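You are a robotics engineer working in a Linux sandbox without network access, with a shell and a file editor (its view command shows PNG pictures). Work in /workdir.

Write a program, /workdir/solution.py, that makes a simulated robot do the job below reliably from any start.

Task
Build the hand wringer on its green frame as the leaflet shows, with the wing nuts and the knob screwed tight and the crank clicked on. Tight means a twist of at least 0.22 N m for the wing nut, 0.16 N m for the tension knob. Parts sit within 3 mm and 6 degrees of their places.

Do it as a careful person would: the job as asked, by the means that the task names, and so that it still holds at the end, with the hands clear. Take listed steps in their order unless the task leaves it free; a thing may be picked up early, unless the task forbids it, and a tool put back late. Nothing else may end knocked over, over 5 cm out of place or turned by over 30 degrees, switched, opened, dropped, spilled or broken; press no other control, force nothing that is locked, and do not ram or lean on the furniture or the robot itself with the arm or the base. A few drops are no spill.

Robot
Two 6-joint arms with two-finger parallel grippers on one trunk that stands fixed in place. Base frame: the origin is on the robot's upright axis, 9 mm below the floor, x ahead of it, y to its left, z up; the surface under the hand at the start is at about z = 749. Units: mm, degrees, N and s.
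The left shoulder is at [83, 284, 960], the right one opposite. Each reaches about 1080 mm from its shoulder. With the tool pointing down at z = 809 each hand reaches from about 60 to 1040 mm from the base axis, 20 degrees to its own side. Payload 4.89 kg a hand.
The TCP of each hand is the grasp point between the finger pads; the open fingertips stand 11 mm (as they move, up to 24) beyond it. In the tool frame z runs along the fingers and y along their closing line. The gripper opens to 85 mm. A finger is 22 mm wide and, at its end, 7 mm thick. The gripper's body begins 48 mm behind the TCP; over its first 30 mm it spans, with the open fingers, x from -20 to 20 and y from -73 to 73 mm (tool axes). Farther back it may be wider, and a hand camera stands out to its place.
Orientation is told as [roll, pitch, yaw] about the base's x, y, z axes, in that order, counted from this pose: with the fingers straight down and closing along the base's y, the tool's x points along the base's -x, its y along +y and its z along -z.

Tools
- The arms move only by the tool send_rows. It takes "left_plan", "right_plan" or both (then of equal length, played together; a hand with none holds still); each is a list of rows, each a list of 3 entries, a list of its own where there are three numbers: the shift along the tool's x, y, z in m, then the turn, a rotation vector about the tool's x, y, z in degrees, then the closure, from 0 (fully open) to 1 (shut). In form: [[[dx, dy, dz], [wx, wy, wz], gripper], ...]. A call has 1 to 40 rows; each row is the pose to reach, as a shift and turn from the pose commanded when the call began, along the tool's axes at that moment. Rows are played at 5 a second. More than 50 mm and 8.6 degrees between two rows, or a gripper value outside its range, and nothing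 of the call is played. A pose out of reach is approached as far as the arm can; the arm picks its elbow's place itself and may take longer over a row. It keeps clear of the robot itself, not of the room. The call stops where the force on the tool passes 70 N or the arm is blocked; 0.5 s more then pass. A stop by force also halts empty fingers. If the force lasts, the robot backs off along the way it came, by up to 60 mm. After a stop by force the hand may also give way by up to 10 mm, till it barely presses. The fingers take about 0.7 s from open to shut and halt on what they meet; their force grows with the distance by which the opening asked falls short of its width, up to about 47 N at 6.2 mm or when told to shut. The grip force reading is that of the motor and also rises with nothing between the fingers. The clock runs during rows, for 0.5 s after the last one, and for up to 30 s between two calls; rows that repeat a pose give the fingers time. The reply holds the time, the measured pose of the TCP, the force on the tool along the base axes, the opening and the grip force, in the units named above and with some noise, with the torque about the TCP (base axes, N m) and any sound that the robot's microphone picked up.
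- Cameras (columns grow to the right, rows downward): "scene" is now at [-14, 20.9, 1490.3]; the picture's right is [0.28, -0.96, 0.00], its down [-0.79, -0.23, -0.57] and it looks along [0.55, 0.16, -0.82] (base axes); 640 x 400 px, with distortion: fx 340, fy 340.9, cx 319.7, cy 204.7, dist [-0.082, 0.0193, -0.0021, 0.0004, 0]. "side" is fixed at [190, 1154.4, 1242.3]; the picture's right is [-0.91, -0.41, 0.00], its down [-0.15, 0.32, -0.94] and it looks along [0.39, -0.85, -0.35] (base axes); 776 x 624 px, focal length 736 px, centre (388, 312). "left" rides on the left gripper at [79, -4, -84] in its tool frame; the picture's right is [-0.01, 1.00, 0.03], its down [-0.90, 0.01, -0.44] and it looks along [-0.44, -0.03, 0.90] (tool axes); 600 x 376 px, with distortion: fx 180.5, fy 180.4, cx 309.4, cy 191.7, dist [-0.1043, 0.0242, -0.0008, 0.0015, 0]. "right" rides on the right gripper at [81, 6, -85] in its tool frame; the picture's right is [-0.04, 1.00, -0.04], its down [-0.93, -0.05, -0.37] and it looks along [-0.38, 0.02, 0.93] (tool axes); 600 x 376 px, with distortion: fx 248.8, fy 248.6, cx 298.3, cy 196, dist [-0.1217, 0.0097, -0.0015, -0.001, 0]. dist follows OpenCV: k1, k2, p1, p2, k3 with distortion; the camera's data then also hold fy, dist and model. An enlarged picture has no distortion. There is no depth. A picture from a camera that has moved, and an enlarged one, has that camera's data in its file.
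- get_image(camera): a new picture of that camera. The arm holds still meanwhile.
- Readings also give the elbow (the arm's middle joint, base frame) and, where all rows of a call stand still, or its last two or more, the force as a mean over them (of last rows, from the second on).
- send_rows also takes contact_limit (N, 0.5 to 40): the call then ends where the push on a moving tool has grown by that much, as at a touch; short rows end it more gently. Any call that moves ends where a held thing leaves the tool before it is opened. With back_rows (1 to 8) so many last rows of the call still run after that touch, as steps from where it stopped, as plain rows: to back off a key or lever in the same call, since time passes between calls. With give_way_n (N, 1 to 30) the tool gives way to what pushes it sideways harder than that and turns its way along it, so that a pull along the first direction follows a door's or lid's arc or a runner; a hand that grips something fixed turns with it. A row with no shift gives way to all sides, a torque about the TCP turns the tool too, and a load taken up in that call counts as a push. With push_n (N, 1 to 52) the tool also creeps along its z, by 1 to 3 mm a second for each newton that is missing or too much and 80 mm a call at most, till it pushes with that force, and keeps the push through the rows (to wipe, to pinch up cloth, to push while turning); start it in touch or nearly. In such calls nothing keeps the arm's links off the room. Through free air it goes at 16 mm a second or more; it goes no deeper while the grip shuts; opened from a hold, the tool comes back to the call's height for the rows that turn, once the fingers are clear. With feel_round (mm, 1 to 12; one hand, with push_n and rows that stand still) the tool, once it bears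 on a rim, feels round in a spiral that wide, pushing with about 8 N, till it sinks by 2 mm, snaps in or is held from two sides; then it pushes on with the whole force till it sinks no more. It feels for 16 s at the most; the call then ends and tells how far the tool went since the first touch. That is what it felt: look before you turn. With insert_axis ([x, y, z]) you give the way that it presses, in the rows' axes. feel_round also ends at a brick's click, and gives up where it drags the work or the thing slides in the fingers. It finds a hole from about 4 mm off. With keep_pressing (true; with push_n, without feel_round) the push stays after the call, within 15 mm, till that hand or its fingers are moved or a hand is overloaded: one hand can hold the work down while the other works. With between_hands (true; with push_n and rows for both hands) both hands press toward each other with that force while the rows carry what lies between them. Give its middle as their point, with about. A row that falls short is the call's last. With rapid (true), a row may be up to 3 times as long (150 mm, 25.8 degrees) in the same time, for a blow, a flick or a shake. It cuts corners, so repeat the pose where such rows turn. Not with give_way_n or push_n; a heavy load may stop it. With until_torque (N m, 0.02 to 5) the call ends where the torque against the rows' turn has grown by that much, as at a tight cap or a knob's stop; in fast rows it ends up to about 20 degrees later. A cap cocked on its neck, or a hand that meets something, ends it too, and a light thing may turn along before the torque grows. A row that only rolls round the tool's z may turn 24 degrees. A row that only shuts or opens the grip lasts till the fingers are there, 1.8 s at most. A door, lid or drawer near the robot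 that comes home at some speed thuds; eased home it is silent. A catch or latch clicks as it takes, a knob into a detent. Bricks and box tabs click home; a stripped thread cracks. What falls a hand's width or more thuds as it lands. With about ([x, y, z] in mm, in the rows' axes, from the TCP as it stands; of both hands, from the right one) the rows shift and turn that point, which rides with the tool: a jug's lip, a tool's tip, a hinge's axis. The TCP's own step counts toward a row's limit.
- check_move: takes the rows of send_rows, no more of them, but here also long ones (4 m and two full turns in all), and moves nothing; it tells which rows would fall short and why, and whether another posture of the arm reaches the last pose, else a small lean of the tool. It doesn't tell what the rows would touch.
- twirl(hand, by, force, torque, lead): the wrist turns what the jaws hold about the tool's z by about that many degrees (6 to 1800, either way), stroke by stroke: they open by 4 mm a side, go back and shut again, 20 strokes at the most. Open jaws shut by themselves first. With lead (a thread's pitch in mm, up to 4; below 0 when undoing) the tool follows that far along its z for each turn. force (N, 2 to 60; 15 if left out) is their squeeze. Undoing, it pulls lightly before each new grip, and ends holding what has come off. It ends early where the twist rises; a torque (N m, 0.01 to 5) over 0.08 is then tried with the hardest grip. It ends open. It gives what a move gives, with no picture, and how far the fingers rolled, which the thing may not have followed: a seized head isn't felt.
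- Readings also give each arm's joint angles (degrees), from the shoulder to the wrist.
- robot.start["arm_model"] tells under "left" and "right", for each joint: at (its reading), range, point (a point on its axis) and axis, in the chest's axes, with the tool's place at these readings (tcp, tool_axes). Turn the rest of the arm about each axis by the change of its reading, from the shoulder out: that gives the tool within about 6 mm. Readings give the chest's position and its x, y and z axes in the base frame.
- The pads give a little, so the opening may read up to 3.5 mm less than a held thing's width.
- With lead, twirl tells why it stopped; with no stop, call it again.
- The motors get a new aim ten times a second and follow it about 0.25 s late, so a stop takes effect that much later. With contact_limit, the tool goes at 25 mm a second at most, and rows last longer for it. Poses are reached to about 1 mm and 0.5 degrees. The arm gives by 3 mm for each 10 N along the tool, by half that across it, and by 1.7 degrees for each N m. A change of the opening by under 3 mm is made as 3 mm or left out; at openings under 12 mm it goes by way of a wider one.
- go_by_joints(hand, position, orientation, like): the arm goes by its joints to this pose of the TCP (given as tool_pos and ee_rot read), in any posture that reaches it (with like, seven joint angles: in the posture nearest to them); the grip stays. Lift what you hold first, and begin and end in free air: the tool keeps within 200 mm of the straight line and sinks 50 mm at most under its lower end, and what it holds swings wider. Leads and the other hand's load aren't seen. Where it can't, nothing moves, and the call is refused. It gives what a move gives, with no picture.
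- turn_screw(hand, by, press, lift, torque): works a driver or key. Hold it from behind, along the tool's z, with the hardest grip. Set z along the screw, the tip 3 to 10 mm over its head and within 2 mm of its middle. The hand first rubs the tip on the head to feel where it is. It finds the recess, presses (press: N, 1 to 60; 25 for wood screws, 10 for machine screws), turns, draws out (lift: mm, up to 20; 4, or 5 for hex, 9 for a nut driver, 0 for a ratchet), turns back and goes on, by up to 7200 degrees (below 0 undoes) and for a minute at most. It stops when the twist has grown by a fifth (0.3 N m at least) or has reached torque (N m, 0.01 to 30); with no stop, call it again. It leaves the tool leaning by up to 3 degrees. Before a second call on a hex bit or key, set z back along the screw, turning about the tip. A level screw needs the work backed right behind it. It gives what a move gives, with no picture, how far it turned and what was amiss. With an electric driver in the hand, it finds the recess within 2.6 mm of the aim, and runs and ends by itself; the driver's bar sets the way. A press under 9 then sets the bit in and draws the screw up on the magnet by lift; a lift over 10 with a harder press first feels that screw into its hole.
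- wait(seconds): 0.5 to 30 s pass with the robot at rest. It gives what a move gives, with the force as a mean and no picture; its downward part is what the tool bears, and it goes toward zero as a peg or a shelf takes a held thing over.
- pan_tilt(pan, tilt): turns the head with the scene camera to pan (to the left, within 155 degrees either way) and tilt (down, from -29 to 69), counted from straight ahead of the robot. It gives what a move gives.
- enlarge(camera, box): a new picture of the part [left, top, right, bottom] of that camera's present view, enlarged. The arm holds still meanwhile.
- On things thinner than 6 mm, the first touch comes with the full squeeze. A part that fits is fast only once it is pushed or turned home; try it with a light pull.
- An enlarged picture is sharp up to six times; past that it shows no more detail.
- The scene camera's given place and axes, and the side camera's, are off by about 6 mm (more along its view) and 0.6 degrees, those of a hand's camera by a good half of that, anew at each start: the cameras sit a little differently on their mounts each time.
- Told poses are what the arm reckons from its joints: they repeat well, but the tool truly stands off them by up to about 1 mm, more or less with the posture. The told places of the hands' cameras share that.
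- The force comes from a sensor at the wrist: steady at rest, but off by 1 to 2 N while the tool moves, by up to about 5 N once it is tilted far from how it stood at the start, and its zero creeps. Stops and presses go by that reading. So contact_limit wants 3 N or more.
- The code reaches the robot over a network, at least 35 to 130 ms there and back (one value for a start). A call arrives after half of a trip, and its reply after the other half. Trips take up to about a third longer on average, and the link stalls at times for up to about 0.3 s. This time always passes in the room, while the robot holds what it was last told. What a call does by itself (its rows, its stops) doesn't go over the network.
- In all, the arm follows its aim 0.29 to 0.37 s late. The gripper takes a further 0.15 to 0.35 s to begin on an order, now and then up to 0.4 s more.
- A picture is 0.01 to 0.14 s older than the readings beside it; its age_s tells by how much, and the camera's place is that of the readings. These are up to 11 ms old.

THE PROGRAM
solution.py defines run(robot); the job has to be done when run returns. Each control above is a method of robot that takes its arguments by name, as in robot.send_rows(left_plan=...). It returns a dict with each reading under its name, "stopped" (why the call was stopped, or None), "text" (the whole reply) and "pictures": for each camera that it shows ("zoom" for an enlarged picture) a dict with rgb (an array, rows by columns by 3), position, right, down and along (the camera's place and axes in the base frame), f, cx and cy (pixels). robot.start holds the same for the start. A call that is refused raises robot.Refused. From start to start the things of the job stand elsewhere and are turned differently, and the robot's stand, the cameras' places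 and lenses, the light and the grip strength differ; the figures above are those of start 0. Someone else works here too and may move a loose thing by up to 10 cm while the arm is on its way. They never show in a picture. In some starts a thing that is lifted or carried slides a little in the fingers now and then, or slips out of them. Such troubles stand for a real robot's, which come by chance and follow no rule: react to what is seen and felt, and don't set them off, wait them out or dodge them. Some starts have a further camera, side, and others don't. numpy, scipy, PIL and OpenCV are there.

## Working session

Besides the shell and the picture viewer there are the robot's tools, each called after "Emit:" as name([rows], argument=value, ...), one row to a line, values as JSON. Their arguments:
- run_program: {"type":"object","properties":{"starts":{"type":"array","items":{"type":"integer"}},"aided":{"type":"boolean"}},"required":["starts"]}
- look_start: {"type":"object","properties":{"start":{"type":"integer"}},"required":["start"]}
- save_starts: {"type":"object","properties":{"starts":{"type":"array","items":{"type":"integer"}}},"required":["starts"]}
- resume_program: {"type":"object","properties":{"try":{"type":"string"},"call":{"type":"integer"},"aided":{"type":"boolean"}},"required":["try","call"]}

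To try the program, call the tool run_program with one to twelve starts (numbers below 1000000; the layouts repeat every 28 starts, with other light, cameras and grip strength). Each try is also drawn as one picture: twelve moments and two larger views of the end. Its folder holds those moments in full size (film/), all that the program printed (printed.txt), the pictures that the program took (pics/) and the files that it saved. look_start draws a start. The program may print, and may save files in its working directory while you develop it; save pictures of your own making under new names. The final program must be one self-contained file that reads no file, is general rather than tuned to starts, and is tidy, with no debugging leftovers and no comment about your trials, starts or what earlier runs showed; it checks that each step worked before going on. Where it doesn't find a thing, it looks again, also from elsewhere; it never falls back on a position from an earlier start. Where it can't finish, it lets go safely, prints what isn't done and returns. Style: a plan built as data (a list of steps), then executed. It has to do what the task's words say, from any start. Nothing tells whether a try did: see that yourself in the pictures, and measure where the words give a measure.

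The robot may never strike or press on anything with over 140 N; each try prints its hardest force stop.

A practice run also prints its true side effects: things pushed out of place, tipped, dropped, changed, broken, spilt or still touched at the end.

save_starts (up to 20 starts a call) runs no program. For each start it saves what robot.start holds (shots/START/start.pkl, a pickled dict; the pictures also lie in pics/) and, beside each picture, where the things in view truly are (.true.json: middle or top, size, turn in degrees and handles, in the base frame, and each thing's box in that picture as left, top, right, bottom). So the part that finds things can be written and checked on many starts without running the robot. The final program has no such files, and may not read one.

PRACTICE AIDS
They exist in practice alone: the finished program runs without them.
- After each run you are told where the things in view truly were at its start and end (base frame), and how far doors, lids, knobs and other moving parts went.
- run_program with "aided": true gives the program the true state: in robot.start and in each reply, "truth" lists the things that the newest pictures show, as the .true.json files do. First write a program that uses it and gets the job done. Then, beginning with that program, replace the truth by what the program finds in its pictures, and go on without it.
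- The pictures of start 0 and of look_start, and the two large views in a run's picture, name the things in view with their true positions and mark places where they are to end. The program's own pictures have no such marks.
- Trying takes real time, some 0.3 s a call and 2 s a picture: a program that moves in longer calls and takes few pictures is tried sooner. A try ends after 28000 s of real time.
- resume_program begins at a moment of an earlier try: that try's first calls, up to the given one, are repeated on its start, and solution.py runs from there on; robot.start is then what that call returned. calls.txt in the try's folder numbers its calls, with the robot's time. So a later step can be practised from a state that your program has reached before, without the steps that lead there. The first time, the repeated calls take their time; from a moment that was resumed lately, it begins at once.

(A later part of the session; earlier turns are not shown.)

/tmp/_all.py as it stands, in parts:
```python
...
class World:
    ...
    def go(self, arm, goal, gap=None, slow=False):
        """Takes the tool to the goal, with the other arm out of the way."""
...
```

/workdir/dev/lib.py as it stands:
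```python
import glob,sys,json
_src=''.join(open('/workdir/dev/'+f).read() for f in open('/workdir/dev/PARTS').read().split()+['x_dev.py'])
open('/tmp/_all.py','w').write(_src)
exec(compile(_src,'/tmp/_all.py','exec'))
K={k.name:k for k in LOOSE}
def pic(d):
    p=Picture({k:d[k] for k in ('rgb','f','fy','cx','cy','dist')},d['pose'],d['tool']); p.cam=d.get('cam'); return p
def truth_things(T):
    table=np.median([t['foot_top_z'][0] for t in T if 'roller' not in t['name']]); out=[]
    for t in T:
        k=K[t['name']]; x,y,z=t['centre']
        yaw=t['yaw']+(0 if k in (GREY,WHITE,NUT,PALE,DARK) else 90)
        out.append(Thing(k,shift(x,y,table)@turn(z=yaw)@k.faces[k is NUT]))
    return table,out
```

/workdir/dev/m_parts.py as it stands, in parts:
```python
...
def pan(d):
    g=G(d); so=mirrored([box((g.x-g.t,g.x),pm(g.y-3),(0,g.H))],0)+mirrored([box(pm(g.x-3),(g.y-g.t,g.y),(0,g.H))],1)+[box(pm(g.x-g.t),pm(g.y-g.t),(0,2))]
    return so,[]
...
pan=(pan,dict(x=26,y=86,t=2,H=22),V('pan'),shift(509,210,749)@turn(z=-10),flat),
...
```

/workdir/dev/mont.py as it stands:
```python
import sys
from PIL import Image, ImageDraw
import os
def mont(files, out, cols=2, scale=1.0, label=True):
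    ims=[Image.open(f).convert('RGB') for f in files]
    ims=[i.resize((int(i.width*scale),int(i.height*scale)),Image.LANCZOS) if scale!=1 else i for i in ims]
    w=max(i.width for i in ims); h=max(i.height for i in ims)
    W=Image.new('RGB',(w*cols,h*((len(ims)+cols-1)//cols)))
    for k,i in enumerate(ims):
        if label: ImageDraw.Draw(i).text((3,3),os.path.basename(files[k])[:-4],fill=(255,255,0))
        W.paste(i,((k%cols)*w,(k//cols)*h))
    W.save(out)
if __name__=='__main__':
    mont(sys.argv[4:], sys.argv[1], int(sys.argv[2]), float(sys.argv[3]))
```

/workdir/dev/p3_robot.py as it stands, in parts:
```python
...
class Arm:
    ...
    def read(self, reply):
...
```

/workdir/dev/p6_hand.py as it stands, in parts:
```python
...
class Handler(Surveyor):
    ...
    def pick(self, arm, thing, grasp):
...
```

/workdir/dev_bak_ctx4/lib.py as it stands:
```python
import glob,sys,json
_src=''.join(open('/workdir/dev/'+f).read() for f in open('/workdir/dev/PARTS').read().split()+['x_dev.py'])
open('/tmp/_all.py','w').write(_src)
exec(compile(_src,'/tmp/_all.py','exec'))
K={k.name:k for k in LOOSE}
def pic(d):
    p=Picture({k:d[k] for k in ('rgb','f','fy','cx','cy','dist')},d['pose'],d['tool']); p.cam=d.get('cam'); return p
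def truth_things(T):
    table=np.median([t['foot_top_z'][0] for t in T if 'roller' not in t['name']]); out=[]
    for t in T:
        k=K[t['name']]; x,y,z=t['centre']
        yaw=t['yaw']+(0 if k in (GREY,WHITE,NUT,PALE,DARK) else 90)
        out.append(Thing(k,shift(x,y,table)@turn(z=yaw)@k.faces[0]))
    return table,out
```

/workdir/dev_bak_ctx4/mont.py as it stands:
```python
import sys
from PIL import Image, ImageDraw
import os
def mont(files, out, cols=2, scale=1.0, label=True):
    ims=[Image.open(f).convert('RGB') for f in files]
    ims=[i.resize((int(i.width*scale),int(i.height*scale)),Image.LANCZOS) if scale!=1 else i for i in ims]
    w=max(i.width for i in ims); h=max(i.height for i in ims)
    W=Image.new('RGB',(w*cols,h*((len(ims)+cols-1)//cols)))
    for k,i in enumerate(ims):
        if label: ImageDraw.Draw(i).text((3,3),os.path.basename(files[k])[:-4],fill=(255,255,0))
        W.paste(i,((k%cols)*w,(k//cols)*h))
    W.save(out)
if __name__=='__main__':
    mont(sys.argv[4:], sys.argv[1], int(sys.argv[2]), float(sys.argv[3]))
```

```bash
cd /workdir; cat > dev/pr.sh <<'E'
#!/bin/bash
# pr.sh run [grep -v pattern]
cat /workdir/runs/$1*/printed.txt | sed 's/np.float64//g; s/array//g; s/  */ /g; s/\[ /[/g; s/ \]/]/g; s/stopped in row/row/; s/(left hand): //; s/(right hand): //' | cut -c1-170
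E
chmod +x dev/pr.sh; dev/pr.sh 028 | grep -v -E "^ (locate|lifted|grip|guide|let go|seen)|STATE" | awk '/^ turn/{n++; if(n<9) next} {print}' | head -125
```

```text
== drip pan left 0.0 release at 0.0
 in hand 0.68 [0.79 -0.66 -0.02 -1.71 -0.22 0.04]
 down 66 None [0.12 0.14 65.96 0.1 -0.09 0.21] [0.2 -0.7 -0.1] [0.12 0.03 0.03]
 down 3.0 None [0.53 0.09 2.66 0.1 -0.09 0.21] [-0.3 -0.6 -0.6] [0.12 -0.05 0.02]
 down -1.5 None [0.43 0.14 0.82 0.2 0.11 0.2] [-1.2 -1. 5.3] [0.24 0.1 0.04]
 seated 0.89 [-1.93 0.22 2.24 -0.72 6.26 0.23]
TROUBLE the fingers did not close on the pale bearing block [(36.9, None), (85.1, None)]
found again pale bearing block 0.64 [-82.49 40.85 -0.48 0.01 0.01 178.87]
== pale bearing block left 0.0 release at 74
 in hand 0.81 [0.06 0.11 -0.39 0.16 0.47 0.02]
 down 130 None [-0.18 0.04 130.39 0.25 -0.12 -0.2] [-0.3 -0.8 0.4] [0.12 -0.04 0.03]
 down 77 None [0.24 0. 76.79 0.25 -0.12 -0.2] [0.6 -0.6 0.3] [0.09 0.09 0.03]
 down 74 None [0.34 0.02 74.19 0.25 -0.12 -0.2] [0.1 -0.3 0.7] [0.06 0. 0.02]
 seated 0.93 [0.01 0.66 1.49 -0.12 0.18 0.57]
== pale bearing block right 5.0 release at 18
 in hand 0.94 [0.41 0.25 -0.18 -0.03 0.33 -0.08]
 down 130 None [0.11 -0.23 129.92 0.11 -0.17 0.08] [0.1 -2.3 -0.6] [0.25 -0.1 0.23]
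 down 21 None [-0.09 0.06 21.42 0.04 -0.17 0.11] [-0.2 -2. -0.9] [0.21 -0.17 0.19]
 down 18 None [-0.21 0.22 18.02 0.04 -0.17 0.01] [-0.3 -2.9 -0.3] [0.32 -0.12 0.28]
 seated 0.94 [-1.39 -0.53 1.64 -0.09 0.28 -0.07]
== grey roller left 0.5 release at 0.0
TROUBLE row 3 the held thing left the tool; the commanded pose is now the measured one [(12.5, None), (36.5, None)]
found again grey roller 0.62 [1.38 0.05 30.61 0.28 0.1 0.85]
== grey roller left 0.5 release at 0.0
 in hand 0.72 [4.43 -0.26 3. 0.04 -4.02 0.08]
 down 116 None [-0.53 -0.09 116.13 0. -0.07 0.01] [-0.7 0. -4.8] [-0.12 -0.1 0.02]
 down 3.0 row 23 (l [0.58 -0.21 18.86 -0.2 0.03 0.02] [-0.7 -0.6 -3.7] [-0.13 -0.03 0.]
 seated 0.91 [0.98 1.76 -0.02 -0.32 -0.51 0.02]
== white roller left 0.5 release at 0.0
 in hand 0.87 [-0.21 -0.31 0.11 0.02 0.34 0.06]
 down 70 None [0.08 0.06 69.55 0.05 0.21 0.02] [0.1 -0.4 -4.8] [-0.05 0.02 0.02]
 down 3.0 None [0.05 0.45 2.75 0.05 0.21 0.02] [-0.4 -0.6 -4.8] [-0.02 -0.05 0.02]
 down -1.5 None [0.27 -0.18 -0.07 0.34 0.11 -0.08] [-0.1 -1.3 -1.5] [0.24 -0.05 0.01]
 seated 0.86 [0.04 0. -0.38 -0.26 1.18 -0.1]
== dark bearing block left 0.0 release at 14
 in hand 0.78 [-0.03 -0.47 -0.09 0.11 -0.03 0.08]
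 down 59 None [-0.05 -0.08 59.27 -0.08 0.16 0.02] [-0.3 -0.5 0.6] [0.06 -0.03 0.03]
 down 17 None [0.16 -0.05 16.77 -0.08 0.16 0.02] [-0.6 -0.4 0.4] [0.06 -0.07 0.03]
 down 14 None [0.32 0.07 13.97 -0.08 0.06 0.02] [-0.7 -0.7 0.7] [0.11 -0.1 0.02]
 seated 0.81 [0.17 0.64 -0.53 -0.21 -0.04 0.16]
== dark bearing block right 0.0 release at 10
 in hand 0.85 [0.26 -0.04 0.05 0.08 -0.03 0.04]
 down 59 None [0.36 -0.01 59.09 -0.07 0.17 0.19] [-0.7 0.7 0.2] [-0.09 -0.1 0.]
 down 13 None [0.26 -0.01 12.99 -0.07 0.17 0.19] [-0.7 0.5 0.3] [-0.06 -0.09 0.]
 down 10 None [0.36 0. 9.99 -0.07 0.17 0.19] [-0.8 0.9 0.8] [-0.1 -0.11 0.]
 seated 0.97 [0.49 -0.43 -0.6 0.04 -0.44 -0.1]
== coil spring left 0.0 release at 0.0
 in hand 0.74 [-2.59 0.18 2.96 -0.17 -0.23 0.03]
 down 36 None [1.62 0.24 38.1 0.02 -0.44 -3.57] [3. -0.3 4.5] [0.05 -0.19 0.01]
 down 3.0 None [1.31 0.1 3.59 0.11 -0.24 -3.57] [9.3 -1.7 2.] [0.07 -0.27 0.01]
 down -1.5 None [1.3 0.2 -1.41 0.11 -0.24 -3.57] [9.2 -1.2 4.1] [0.02 -0.23 0.02]
 seated 0.91 [-0.51 0.09 1.36 0.39 -5.14 -0.2]
== coil spring left 0.0 release at 0.0
 in hand 0.73 [-1.35 0.31 2.75 0.46 -5.48 -0.06]
 down 36 None [1.85 -0.03 37.59 0.05 -0.48 2.35] [3.1 -0.3 4.4] [0.09 -0.2 -0.01]
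 down 3.0 None [0.01 0.21 2.69 0.06 0.12 2.35] [6.6 -1.4 2.5] [0.06 -0.08 0.01]
 down -1.5 None [-0.01 0.41 -1.91 0.06 0.12 2.35] [6.8 -2.2 2.] [0.08 -0.24 0.01]
 seated 1.0 [-0.67 0.43 2.93 0.11 -2.39 -0.88]
== pressure bar left 0.0 release at 0.0
 in hand 0.92 [0.65 0.13 1.01 0.03 -0.6 -0.01]
 down 8 None [-0.2 -0.23 7.29 0.12 0.01 0.08] [-0.7 -0.6 0.3] [0.08 -0.09 0.03]
 down 3.0 None [-0.57 -0.07 3.09 0.12 0.11 0.08] [-0.5 -0.4 0.5] [0.06 -0.06 0.02]
 down -1.5 None [-0.4 -0.26 -1.61 0.12 0.01 0.08] [-0.4 -0.4 0.4] [0.06 -0.05 0.02]
 seated 0.96 [-0. -0.86 -1.99 -0.39 -0.42 -0.21]
== gear guard left 0.0 release at 0.0
 in hand 0.91 [-0.09 -0.5 -0.1 0.16 0.05 0.12]
 down 96 None [0.13 0.23 96.59 0.17 0.26 -0.17] [-0.2 -0.3 -0.1] [0.05 -0.02 0.02]
 down 3.0 None [-0.25 0.11 3.39 0.17 0.26 -0.17] [-0.5 -0.6 -0.2] [0.09 -0.06 0.02]
 down -1.5 None [-0.28 0.3 -0.11 0.17 0.26 -0.17] [-1.2 0.3 3.1] [0.01 -0.06 0.01]
 seated 0.98 [-0.5 -0.21 0.09 -0.04 -0.22 -0.16]
== top bridge left 0.0 release at 0.0
 in hand 0.91 [-0.15 -0.68 -0.18 -0.01 0.05 -0.03]
 down 19 None [0.18 0.42 19.25 -0.05 -0.12 -0.11] [-0.3 -0.6 -2.4] [0.1 -0.02 0.01]
 down 3.0 None [0.59 0.37 2.75 -0.05 -0.12 -0.11] [0. 0.1 -1.7] [-0.02 0.01 0.01]
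 down -1.5 None [0. 0.2 0.15 -0.05 -0.12 -0.11] [-1.4 -0.1 4.2] [-0.04 -0.14 0.04]
 seated 0.93 [-0.47 0.13 -0.03 -0.02 0.14 -0.07]
== wing nut right 3.53 (([47.41, -23.7 , 0.]), 63.43925828076765)
 in hand 0.99 [0.2 0.12 -0.35 0.19 1.01 -0.24]
 touch row 12 (r [-0.37 -0.54 7.82 -0.15 0.15 1.52] [2.9 0.5 2.6] [-0.28 0.31 0.18]
 seated 0.97 [0.43 1.64 -0.15 -0.07 -0.68 2.1]
 turn [0.07 0.01 3.06 -0.25 -0.22 -59.14] F [1.7 -4.5 0.6] T [0.15 0.07 0.03] gap 39.9 -160.0 592.3 
 turn [0.36 -0.11 2.16 -0.19 -0.13 -58.94] F [-2.1 -4.1 0.5] T [0.12 0.13 0.03] gap 39.9 -159.8 601.8 
 turn [0.2 -0. 1.76 -0.1 -0.18 -58.84] F [0.5 -4.1 1.3] T [0.15 -0.03 0.03] gap 39.9 -159.6 611.1 
 turn [0.14 -0.16 1.36 -0.15 -0.27 -58.74] F [0.7 -3.1 2.5] T [0.11 0.03 0.03] gap 39.9 -159.6 619.7 
 turn [0.56 -0.29 0.66 -0.41 -0.04 -16.64] F [-0.8 -0.6 1.9] T [0.03 0.11 -0.15] gap 39.9 -117.6 636.5 row 18 the torque grew by the amount asked; the commanded pose is n
more [0.5 -0.27 0.56 -0.4 0.06 -18.24] F [0.8 -0.3 0.3] T [0.07 0.23 0.19] gap 39.9 -119.1 637.4 
more [0.49 -0.27 0.56 -0.4 0.07 -20.04] F [1.1 -0.7 0.9] T [0.07 -0.1 0.21] gap 39.9 -121.0 638.3 
more [0.46 -0.31 0.46 -0.49 0.1 -21.84] F [-1.1 -0.9 1.] T [0.04 -0.24 0.27] gap 39.9 -122.7 639.2 
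more [0.46 -0.31 0.36 -0.49 0.1 -23.94] F [-1.4 -0.6 1.7] T [0.07 0.02 0.37] gap 39.9 -124.8 640.1 
more [0.45 -0.31 0.36 -0.49 0.11 -25.84] F [-1.3 -0.6 1.7] T [0.03 -0.06 0.42] gap 39.9 -126.7 641.0 
more [0.44 -0.3 0.26 -0.49 0.12 -27.74] F [-0.5 -0.4 1.8] T [0.07 0.14 0.43] gap 39.9 -128.6 641.9 
more [0.43 -0.3 0.26 -0.49 0.13 -29.54] F [0.7 -0.6 0.6] T [0.11 0.06 0.42] gap 39.9 -130.4 642.8 
more [0.42 -0.29 0.16 -0.49 0.14 -31.54] F [0.2 -0.6 0.4] T [0.06 0.05 0.54] gap 39.9 -132.4 643.7 
more [0.4 -0.19 0.16 -0.49 0.15 -33.54] F [1.1 -0.8 0.6] T [0.21 0.27 0.45] gap 39.9 -134.4 644.8 
more [0.14 -0.07 -0.04 -0.45 0.25 -35.74] F [1.6 -0.6 0.5] T [0.09 -0.09 0.19] gap 39.9 -136.6 646.6 
more [0.22 0.04 -0.14 -0.45 0.26 -38.04] F [0.5 -0.4 -2.7] T [0.02 -0.21 0.12] gap 39.9 -138.9 648.4 
more [0.33 0.02 0.06 -0.42 0.04 -39.94] F [-0.1 -1.2 -4.1] T [0.12 -0.03 0.4] gap 39.9 -140.9 649.3 
more [0.41 0.14 0.06 -0.42 0.05 -41.94] F [-0.3 -0.7 -3.3] T [0.09 -0.04 0.36] gap 39.9 -142.9 650.2 
more [0.04 -0.2 0.16 -0.42 0.06 -43.94] F [-0.2 -1.4 -0.6] T [0.15 0. 0.28] gap 39.9 -144.8 651.1 
more [0.22 -0.08 0.16 -0.42 0.07 -46.14] F [0.2 -0.7 -1.] T [0. -0.05 0.18] gap 39.5 -147.0 652.0 
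more [0.31 0.04 0.16 -0.42 0.07 -48.04] F [0.1 -1. -0.5] T [0.13 0.04 0.16] gap 39.5 -148.9 652.9 
more [0.39 0.16 0.16 -0.42 0.08 -50.34] F [-0.5 -0.2 -0.6] T [0.02 -0.05 0.07] gap 39.1 -151.2 653.8 
more [-0.07 -0.29 0.26 -0.42 0.09 -52.54] F [-0.5 -0.7 -0.2] T [0.09 -0.03 -0.03] gap 38.8 -153.4 654.7 
more [0.05 -0.1 0.26 -0.51 0.15 -54.54] F [0. -1.2 -0.5] T [0.18 0.04 -0.06] gap 38.4 -155.4 655.7 
more [0.27 0.06 0.36 -0.05 -0.09 -56.94] F [1.3 -1.3 -1.6] T [0.34 0.19 -0.24] gap 38.0 -157.7 657.3 
more [0.42 0.03 0.36 -0.34 -0.17 -58.74] F [0.1 -0.7 -0.6] T [0.15 0.05 -0.19] gap 37.6 -159.7 658.2 
more [0.49 0.09 0.46 -0.29 -0.07 -60.84] F [0.1 -0.3 -0.8] T [0.08 0.04 -0.25] gap 36.9 -161.7 659.1 
more [-0.11 0.02 0.46 -0.29 -0.07 -63.24] F [-1.1 0.1 -0.2] T [-0.08 -0.11 -0.44] gap 36.1 -164.1 660.8 
more [-0.02 0.03 0.56 -0.29 -0.06 -65.14] F [-0.3 -0.1 -0.7] T [0.07 0.01 -0.41] gap 35.3 -166.0 661.7 
more [0.06 0.15 0.66 -0.29 -0.06 -67.14] F [-0.2 -0.5 -0.4] T [0.11 0.01 -0.43] gap 34.6 -168.0 662.6 
== wing nut right 3.53 (([52.65, -6.06, 0.]), 83.43925828076767)
 in hand 0.93 [0.86 0.02 0.47 -0.2 -1.12 0.33]
 touch row 7 (ri [-0.3 -0.3 14.08 -0.04 0.1 -1.89] [1.7 1.7 2.] [-0.34 0.15 0.08]
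 turned None [-0.34 -0.08 13.18 -0.1 -0.12 -51.48] [2.2 -0.8 1.4] [0.18 0.15 0.28]
 seated 0.78 [0.17 7.1 -4.05 22.14 0.18 0.39]
 turn [0.22 -0.02 5.86 -0.05 0.14 -50.24] F [1.3 -3.5 0.4] T [0.1 -0.01 0.05] gap 39.9 -130.4 727.0 
 turn [-0.11 -0.4 5.46 -0.09 0.04 -50.24] F [-1.9 -2.8 3.3] T [0. 0.25 0.04] gap 39.9 -130.4 735.8 
 turn [0.1 -0.22 4.86 -0.14 -0.05 -50.64] F [-1.6 -4. 0.6] T [0.06 0.1 0.04] gap 39.9 -130.9 745.2 
 turn [0.42 -0.17 3.96 0.01 -0.23 -50.54] F [1.2 -3.4 0.4] T [0.01 0.07 0.05] gap 39.9 -130.7 754.0 
 turn [0.19 -0.26 3.76 0.05 -0.14 -50.44] F [1. -2.8 2.4] T [-0.15 0.06 0.04] gap 39.9 -130.6 762.9 
 turn [-0.07 -0.11 2.56 -0.04 -0.09 -50.44] F [-1.8 -3.4 0.5] T [-0.16 0. 0.04] gap 39.9 -130.6 772.3 
 turn [0.01 -0.55 2.26 -0.09 -0.19 -50.94] F [-1.7 -4.2 0.9] T [0.04 0.03 0.05] gap 39.9 -131.1 781.1 
 turn [-0. -0.28 1.46 0.05 -0.14 -50.64] F [-2.8 -3.5 0.8] T [-0.17 -0.03 0.03] gap 39.9 -130.8 789.7 
 turn [0.21 -0.14 1.36 -0. 0. -50.54] F [-1. -3.9 2.8] T [0.09 0.14 0.03] gap 39.9 -130.7 798.1 
 turn [-0.18 -0.28 0.86 -0. 0. -50.54] F [-1.3 -4. 2.7] T [0.11 0.11 0.05] gap 39.9 -130.6 806.4 
```

```bash
cd /workdir; dev/pr.sh 028 | grep -E "let go" | head -4;  dev/pr.sh 028 | grep -E "locate" | awk '{printf "%s ", $0; if(NR%2==0) print ""}' | sed 's/ locate//g' | cut -c1-200 | head -20; dev/pr.sh 028 | grep -A12 "touch row 7" | grep -E "seen|guide|let"; ls runs/028_start0/*.png | xargs -n1 basename | grep -E "spring|nut|grey|tight" | tr '\n' ' '
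```

```text
 let go 65.0 [-0.1 -0.9 0.3] None
 let go 36.5 [0.1 -0.5 0.8] None
 let go 36.5 [-0.2 -2.8 -0.9] None
 let go 58.9 [-0.5 -0.3 0.4] None
 drip pan left 0.58 [-0.69 -0.3 -0.22 -0.01 -0. -0.48]  drip pan left 0.57 [-0.68 0.37 -0.32 -0.01 0.01 0.14] 
 pale bearing block left 1.0 [0.13 0.4 -0.01 0.01 -0.01 -0.26]  pale bearing block left 0.92 [0.27 -0.03 0.33 -0. 0.01 -0.09] 
 pale bearing block left 0.81 [-0.11 0.33 0. -0.01 0.01 -0.31]  pale bearing block right 0.97 [0.04 -0.4 0.21 0.01 -0. 0.33] 
 pale bearing block right 0.98 [0.01 -0.07 -0.04 0. -0.01 0.16]  grey roller left 0.86 [0.62 0.99 0.14 0. 0. 0.28] 
 grey roller left 0.88 [-0.01 0.11 -0.37 0.02 -0. 0.07]  grey roller left 0.89 [0.6 -0.22 0.17 0. 0. -0.24] 
 grey roller left 0.87 [0.2 -0.08 -0.12 0.02 0. 0.05]  white roller left 0.87 [1.13 -0.02 0.02 0. 0. 1.1] 
 white roller left 0.86 [0.28 0.12 -0.12 0.01 -0. -0.01]  dark bearing block left 0.92 [0.13 1.14 -0. 0. 0. 0.3] 
 dark bearing block left 0.76 [0.05 0.55 -0.16 0. 0. -0.03]  dark bearing block right 0.89 [-0.67 0.27 0.16 0.01 0. 0.21] 
 dark bearing block right 0.84 [-0.12 0.86 0.16 -0.02 0. 0.37]  coil spring left 0.76 [-0.53 -0.29 0.13 -0. -0.01 -0.58] 
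 coil spring left 0.74 [0.23 0.22 -0.27 0.01 -0. -3.67]  coil spring left 0.66 [0.29 -0.02 0.06 -0.01 0.01 32.55] 
 coil spring left 0.77 [-1.47 -0.12 -0.26 0.01 0. 2.18]  pressure bar left 0.97 [0.3 0.69 -0.32 0.01 0. 0.33] 
 pressure bar left 0.91 [-0.48 -0.08 -0.9 0.01 0. -0.09]  gear guard left 0.92 [-0.34 0.34 -1.04 -0.04 0.03 -0.4] 
 gear guard left 0.92 [-0.18 -0. 0.16 -0.05 -0.01 0.07]  top bridge left 0.95 [-0.03 0.22 0.1 0. 0. 0.15] 
 top bridge left 0.89 [0.34 -0.14 -0.63 0.01 0. 0.04]  wing nut right 0.94 [-0.2 -0.98 -0.91 -0.01 -1.67 7.25] 
 wing nut right 0.99 [-0.47 -0.54 0.51 0.14 1.06 -5.43]  wing nut right 0.96 [-0.33 -0.93 -0.36 -0.01 0.42 0.44] 
 wing nut right 0.99 [0.28 -1.23 -0.15 0. 0.2 -2.06] 
 let go 52.8 [1.4 -1.7 1.] None
 seen 1.0 [0.45 0.53 7.47 0. -0.05 129.48]
 seen 0.98 [0.53 0.47 6.77 0.11 -0.01 -50.37]
 seen 0.98 [0.31 0.67 6.32 -0.02 -0.17 129.92]
 seen 0.98 [0.51 0.58 5.68 0.2 -0.03 -50.57]
d014_locate_grey_roller.png d015_locate_grey_roller.png d016_locate_grey_roller.png d017_locate_grey_roller.png d018_held_grey_roller.png d019_seated_grey_roller.png d032_locate_coil_spring.png d033_locate_coil_spring.png d034_held_coil_spring.png d035_seated_coil_spring.png d036_locate_coil_spring.png d037_locate_coil_spring.png d038_held_coil_spring.png d039_seated_coil_spring.png d052_locate_wing_nut.png d053_locate_wing_nut.png d054_held_wing_nut.png d055_seated_wing_nut.png d056_tighten.png d057_tight.png d058_locate_wing_nut.png d059_locate_wing_nut.png d060_held_wing_nut.png d061_seated_wing_nut.png d062_tighten.png d063_tight.png 
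```

```bash
cd /workdir/runs/028_start0; python3 ../../dev/mont.py /tmp/a.png 3 0.75 d001* d002* d003* d004* d018* d032* d034* d035* d061*
```

```text
(no output)
```

View /tmp/a.png

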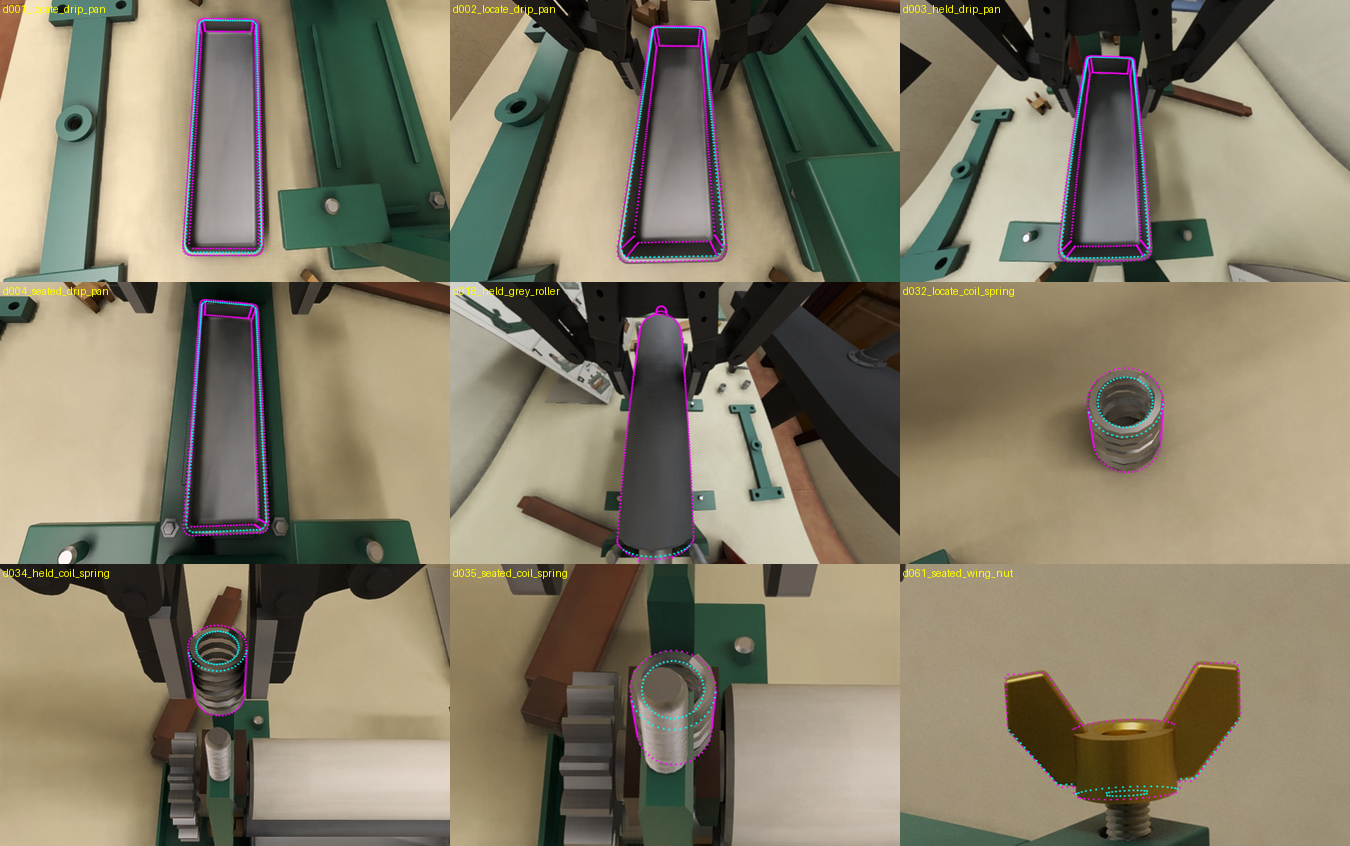

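```bash
cd /workdir/dev
cat meas.py | head -80; grep -n -i -A6 "spring\|pan" m_parts.py | head -40; ls ../runs/028_start0/pics/*.png | xargs -n1 basename | tr '\n' ' ' | cut -c1-900
```

```text
import pickle, numpy as np, cv2, sys
sys.path.insert(0,'/workdir/dev')
from p1_geom import *
from PIL import Image
R0=np.diag([-1.,1,-1])
S={}
for r in ('005_start0','006_start0'):
    for s in pickle.load(open(f'/workdir/runs/{r}/shots.pkl','rb')):
        p=Picture(s['cam']); p.hand=s['hand']; p.name=s['name']; p.told=p.pose.copy(); S[s['name']]=p
def draw(p, items, scale=1, rot=True):
    im=cv2.resize(p.rgb,None,fx=scale,fy=scale,interpolation=cv2.INTER_CUBIC).copy()
    for shape,T in items:
        idx,uv,n,o=shown_edges(p,shape,inv(p.pose)@T,most=6000)
        for q,oo in zip(uv,o):
            q=(q+0.5)*scale-0.5
            cv2.circle(im,(int(q[0]*16),int(q[1]*16)),12,(255,0,255) if oo else (0,255,255),-1,cv2.LINE_AA,4)
    return im[::-1,::-1] if rot else im
def sheet(ims,out,cols=2):
    h=max(i.shape[0] for i in ims); w=max(i.shape[1] for i in ims)
    W=np.zeros((h*((len(ims)+cols-1)//cols),w*cols,3),np.uint8)
    for k,i in enumerate(ims): W[k//cols*h:k//cols*h+i.shape[0],k%cols*w:k%cols*w+i.shape[1]]=i
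    Image.fromarray(W).save(out)
def fitdims(build, D, free, views, T, pose_sp=(5,5,0.01,0.01,0.01,5), mount=None, pervw=0.3, reaches=(3,2,1.5,1,0.7,0.5), step=1.5, dsp=2.0, verbose=True):
    """joint fit: dims, pose, optional mounts per hand, small per-view shift"""
    D=dict(D); D0=dict(D); hands=['left','right']
    key=lambda p:(p.hand,)+tuple(p.told[:3,3].round(0))
    keys=sorted(set(key(p) for p in views))
    nf=len(free); n=nf+6+12+6*len(keys)
    sp=np.r_[[dsp]*nf,pose_sp,([4,4,4,.5,.5,.5]*2 if mount is not None else [1e-4]*12),[pervw,pervw,pervw,pervw/10,pervw/10,pervw/10]*len(keys)]
    x=np.zeros(n)
    base={id(p):(p.told if mount is not None else p.pose) for p in views}
    if mount is not None: x[nf+6:nf+18]=np.r_[mount['left'],mount['right']]
    def dims(x): return {**D0,**{k:D0[k]+x[i] for i,k in enumerate(free)}}
    def corners(x):
        so,ri=build(dims(x)); return np.vstack(list(so)+[r for r,_ in ri])
    def cam(x,p):
        h=hands.index(p.hand); k=keys.index(key(p))
        return base[id(p)]@motion(x[nf+6+6*h:nf+12+6*h])@motion(x[nf+18+6*k:nf+24+6*k])
    for reach in reaches:
        sh=Shape(*build(dims(x)),step=step); M=[]
        for p in views:
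            Tc=inv(cam(x,p))@T@motion(x[nf:nf+6])
            idx,uv,nr,o=shown_edges(p,sh,Tc,most=3000)
            if len(idx)<5: continue
            w=max(2,reach*p.f[0]/np.median(apply(Tc,sh.points[idx])[:,2]))
            off,st=edge_offsets(p,uv,nr,w)
            M.append((p,idx,nr,(uv*nr).sum(1)[:,None]+off,np.clip((st-1)/8,0,1),w))
        for nar in (.7,.5,.35):
            C0=corners(x); dC=[(corners(x+0.01*np.eye(n)[i])-C0) for i in range(nf)]
            A=np.diag(1/sp**2); b=-x/sp**2; rs=[]
            for p,idx,nr,found,tr,w in M:
                e=sh.ends[idx]; t=sh.part[idx][:,None]
                P=lambda C:C[e[:,0]]*(1-t)+C[e[:,1]]*t
                ac=lambda y,C:(p.pixels(apply(inv(cam(y,p))@T@motion(y[nf:nf+6]),P(C)))*nr).sum(1)
                now=ac(x,C0); J=np.zeros((len(idx),n)); h=hands.index(p.hand); k=keys.index(key(p))
                for i in range(nf): J[:,i]=(ac(x,C0+dC[i])-now)/0.01
                for i in [*range(nf,nf+6),*range(nf+6+6*h,nf+12+6*h),*range(nf+18+6*k,nf+24+6*k)]:
                    y=x.copy(); y[i]+=0.01; J[:,i]=(ac(y,C0)-now)/0.01
                miss=found-now[:,None]; v=tr*np.exp(-.5*(miss/max(w*nar,.7))**2); pk=v.argmax(1); ar=np.arange(len(pk)); miss=miss[ar,pk]; v=v[ar,pk]*sh.weight[idx]*.5
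                A+=J.T@(J*v[:,None]); b+=J.T@(miss*v); rs.append((miss,v))
            x=x+np.linalg.solve(A,b)
    er=np.sqrt(np.diag(np.linalg.inv(A)))
    m=np.concatenate([r[0] for r in rs]); v=np.concatenate([r[1] for r in rs])
    if verbose:
        print(' '.join(f'{k}={dims(x)[k]:.2f}'+(f'(±{er[i]:.1f})' if er[i]>.15 else '') for i,k in enumerate(free)))
        print('rms px',np.sqrt((m*m*v).sum()/v.sum()).round(2),'pose',six_of(T@motion(x[nf:nf+6])).round(2))
    if mount is not None:
        mount['left']=x[nf+6:nf+12]; mount['right']=x[nf+12:nf+18]
        if verbose: print('mount',x[nf+6:nf+18].round(2)); print('perview',np.abs(x[nf+18:].reshape(-1,6)).max(0).round(2))
    cams={p.name:cam(x,p) for p in views}
    return dims(x), T@motion(x[nf:nf+6]), cams
def show(build,D,T,cams,names,out='/workdir/pics/m.png',cols=2,scale=1.4,step=1.0):
    sh=Shape(*build(D),step=step); ims=[]
    for nme in names:
        p=S[nme]; old=p.pose; p.pose=cams.get(nme,old); ims.append(draw(p,[(sh,T)],scale)); p.pose=old
    sheet(ims,out,cols)
19:def spring(d):
20-    g=G(d); return [lathe([(g.r,g.z0),(g.r,g.H)])],[ring(g.ri,(0,0,g.H))]
21-def nut(d):  # axis z, wings along x
22-    g=G(d)
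23-    w=np.array([(x,y,z) for x,z in ((g.x0,g.z0),(g.x1,g.z0),(g.X,g.z1),(g.X,g.H),(g.x2,g.H),(g.x0,g.z3)) for y in pm(g.t)])
24-    return [lathe([(g.r,0),(g.r,g.h)])]+mirrored([w],0),[ring(g.ri,(0,0,0),2,-1),ring(g.ri,(0,0,g.h))]
25-def knob(d): # axis z, tip at 0
--
39:def pan(d):
40-    g=G(d); so=mirrored([box((g.x-g.t,g.x),pm(g.y-3),(0,g.H))],0)+mirrored([box(pm(g.x-3),(g.y-g.t,g.y),(0,g.H))],1)+[box(pm(g.x-g.t),pm(g.y-g.t),(0,2))]
41-    return so,[]
42-def guard(d): # back wall at +y
43-    g=G(d); return [box(pm(g.x),(g.y-g.t,g.y),(0,g.H)),box(pm(g.x-g.t),(-g.y,g.y-g.t),(g.H-g.t,g.H))]+mirrored([box((g.x-g.t,g.x),(-g.y,g.y-g.t),(0,g.H))],0),[]
44-def roller(d,sq=False): # axis y, gear at +y
45-    g=G(d); so=[lathe([(g.R-g.c,-g.L),(g.R,-g.L+g.c),(g.R,g.L-g.c),(g.R-g.c,g.L)],axis=1),lathe([(g.r,-g.e),(g.r,g.g0)],axis=1),lathe([(g.gr,g.g0),(g.gr,g.g1)],axis=1)]
--
53:spring=(spring,dict(r=9,z0=1,H=27,ri=6),V('spring'),shift(432,54,749),(5,5,.5,.01,.01,.01)),
54-nut=(nut,dict(x0=6,x1=9,z0=2,X=20,z1=13,H=22,x2=14,z3=10,t=2,r=9,h=11,ri=4),V('nut'),shift(448,-109,758)@turn(z=-13)@turn(x=90)@shift(z=-11),(5,5,1,5,5,10)),
55-board=(board,dict(x=26,y=97,H=12,r=4.5,hx=0,hy=82),V('board'),shift(596,-159,749)@turn(z=80),flat),
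56-bar=(bar,dict(x=15,y=98,H=12,tx=9,ty=115),V('bar','barend'),shift(812,331,749)@turn(z=66),flat),
57-bridge=(bridge,dict(x=14,y0=93,y1=116.5,X=36,H=12,br=13,bh=20,r=5,hx=26,hy=105,r2=6),V('bridge')[:2],shift(398,227,749)@turn(z=-5),flat),
58:pan=(pan,dict(x=26,y=86,t=2,H=22),V('pan'),shift(509,210,749)@turn(z=-10),flat),
59-guard=(guard,dict(x=32,y=15,t=2.5,H=108),V('guard'),shift(552,415,749)@turn(z=7),flat),
60-white=(roller,dict(R=23,c=2,L=90,r=9.5,e=120,g0=123,g1=133,gr=25),V('gear','sq','rollers'),shift(699,664,780)@turn(z=103)@shift(y=-6.5),(5,5,2,1,.01,3)),
61-grey=(lambda d:roller(d,True),dict(R=23,c=2,L=90,r=9.5,e=120,g0=123,g1=133,gr=25,s=6,sq=140,ang=0),V('gear','sq','rollers'),shift(727,588,780)@turn(z=103)@shift(y=3.5),(5,5,2,1,.01,3)),
62-)
63-def onz(name,u,v,z):
64-    p=S[name]; return p.on_level(np.array([[p.width-1-u,p.height-1-v]],float),z)[0]
030_zoom.png 035_zoom.png 039_left.png 049_zoom.png 052_zoom.png 061_zoom.png 064_zoom.png 068_zoom.png 072_zoom.png 081_zoom.png 085_zoom.png 090_zoom.png 095_zoom.png 103_zoom.png 108_zoom.png 113_left.png 118_zoom.png 121_zoom.png 125_left.png 129_left.png 136_zoom.png 138_zoom.png 142_left.png 146_left.png 154_zoom.png 157_zoom.png 162_zoom.png 165_zoom.png 173_zoom.png 176_zoom.png 181_zoom.png 184_zoom.png 193_zoom.png 197_zoom.png 201_zoom.png 204_zoom.png 213_zoom.png 215_zoom.png 219_zoom.png 223_zoom.png 230_zoom.png 232_zoom.png 237_left.png 240_left.png 247_zoom.png 251_zoom.png 255_zoom.png 258_zoom.png 266_zoom.png 269_zoom.png 273_left.png 276_left.png 284_zoom.png 287_zoom.png 291_zoom.png 295_zoom.png 301_zoom.png 304_zoom.png 311_zoom.png 316_zoom.png 321_zoom.png 327_zoom.png 332_zoom.png 337_zoom.png 342_zoom.png 348_zoom.png 353_zoom.png 358_zoom.png 364_zoom.png 395
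```

```bash
cd /workdir/dev; cat >> lib.py <<'E'
def runpic(run,n,mounts):
    '''picture n of a run, with calibrated camera; mounts = [(mount,told_mount)]*2'''
    f=glob.glob(f'/workdir/runs/{run}*/pics/{n:03d}_*.png')[0]; d=json.load(open(f[:-3]+'json')); d['rgb']=np.array(Image.open(f).convert('RGB'))
    return d
E
cat > t_x.py <<'E'
exec(open('lib.py').read())
d=runpic('028',125,None); print({k:v for k,v in d.items() if k!='rgb'})
ims=[cv2.resize(runpic('028',n,0)['rgb'][::-1,::-1][y:y+h,x:x+w],None,fx=s,fy=s,interpolation=cv2.INTER_CUBIC) for n,x,y,w,h,s in ((193,240,100,130,170,3),(201,220,60,130,170,3),(35,210,200,170,170,3))]
Image.fromarray(np.hstack(ims)).save('/tmp/a.png')
E
python3 t_x.py
```

```text
{'position': [663.3, 569.7, 874.2], 'right': [-0.2362, 0.9714, -0.0235], 'down': [0.8707, 0.2223, 0.4387], 'along': [0.4314, 0.0832, -0.8983], 'f': 180.5, 'cx': 309.4, 'cy': 191.7, 'fy': 180.4, 'dist': [-0.1043, 0.0242, -0.0008, 0.0015, 0], 'model': 'radial', 'age_s': 0.051}
```

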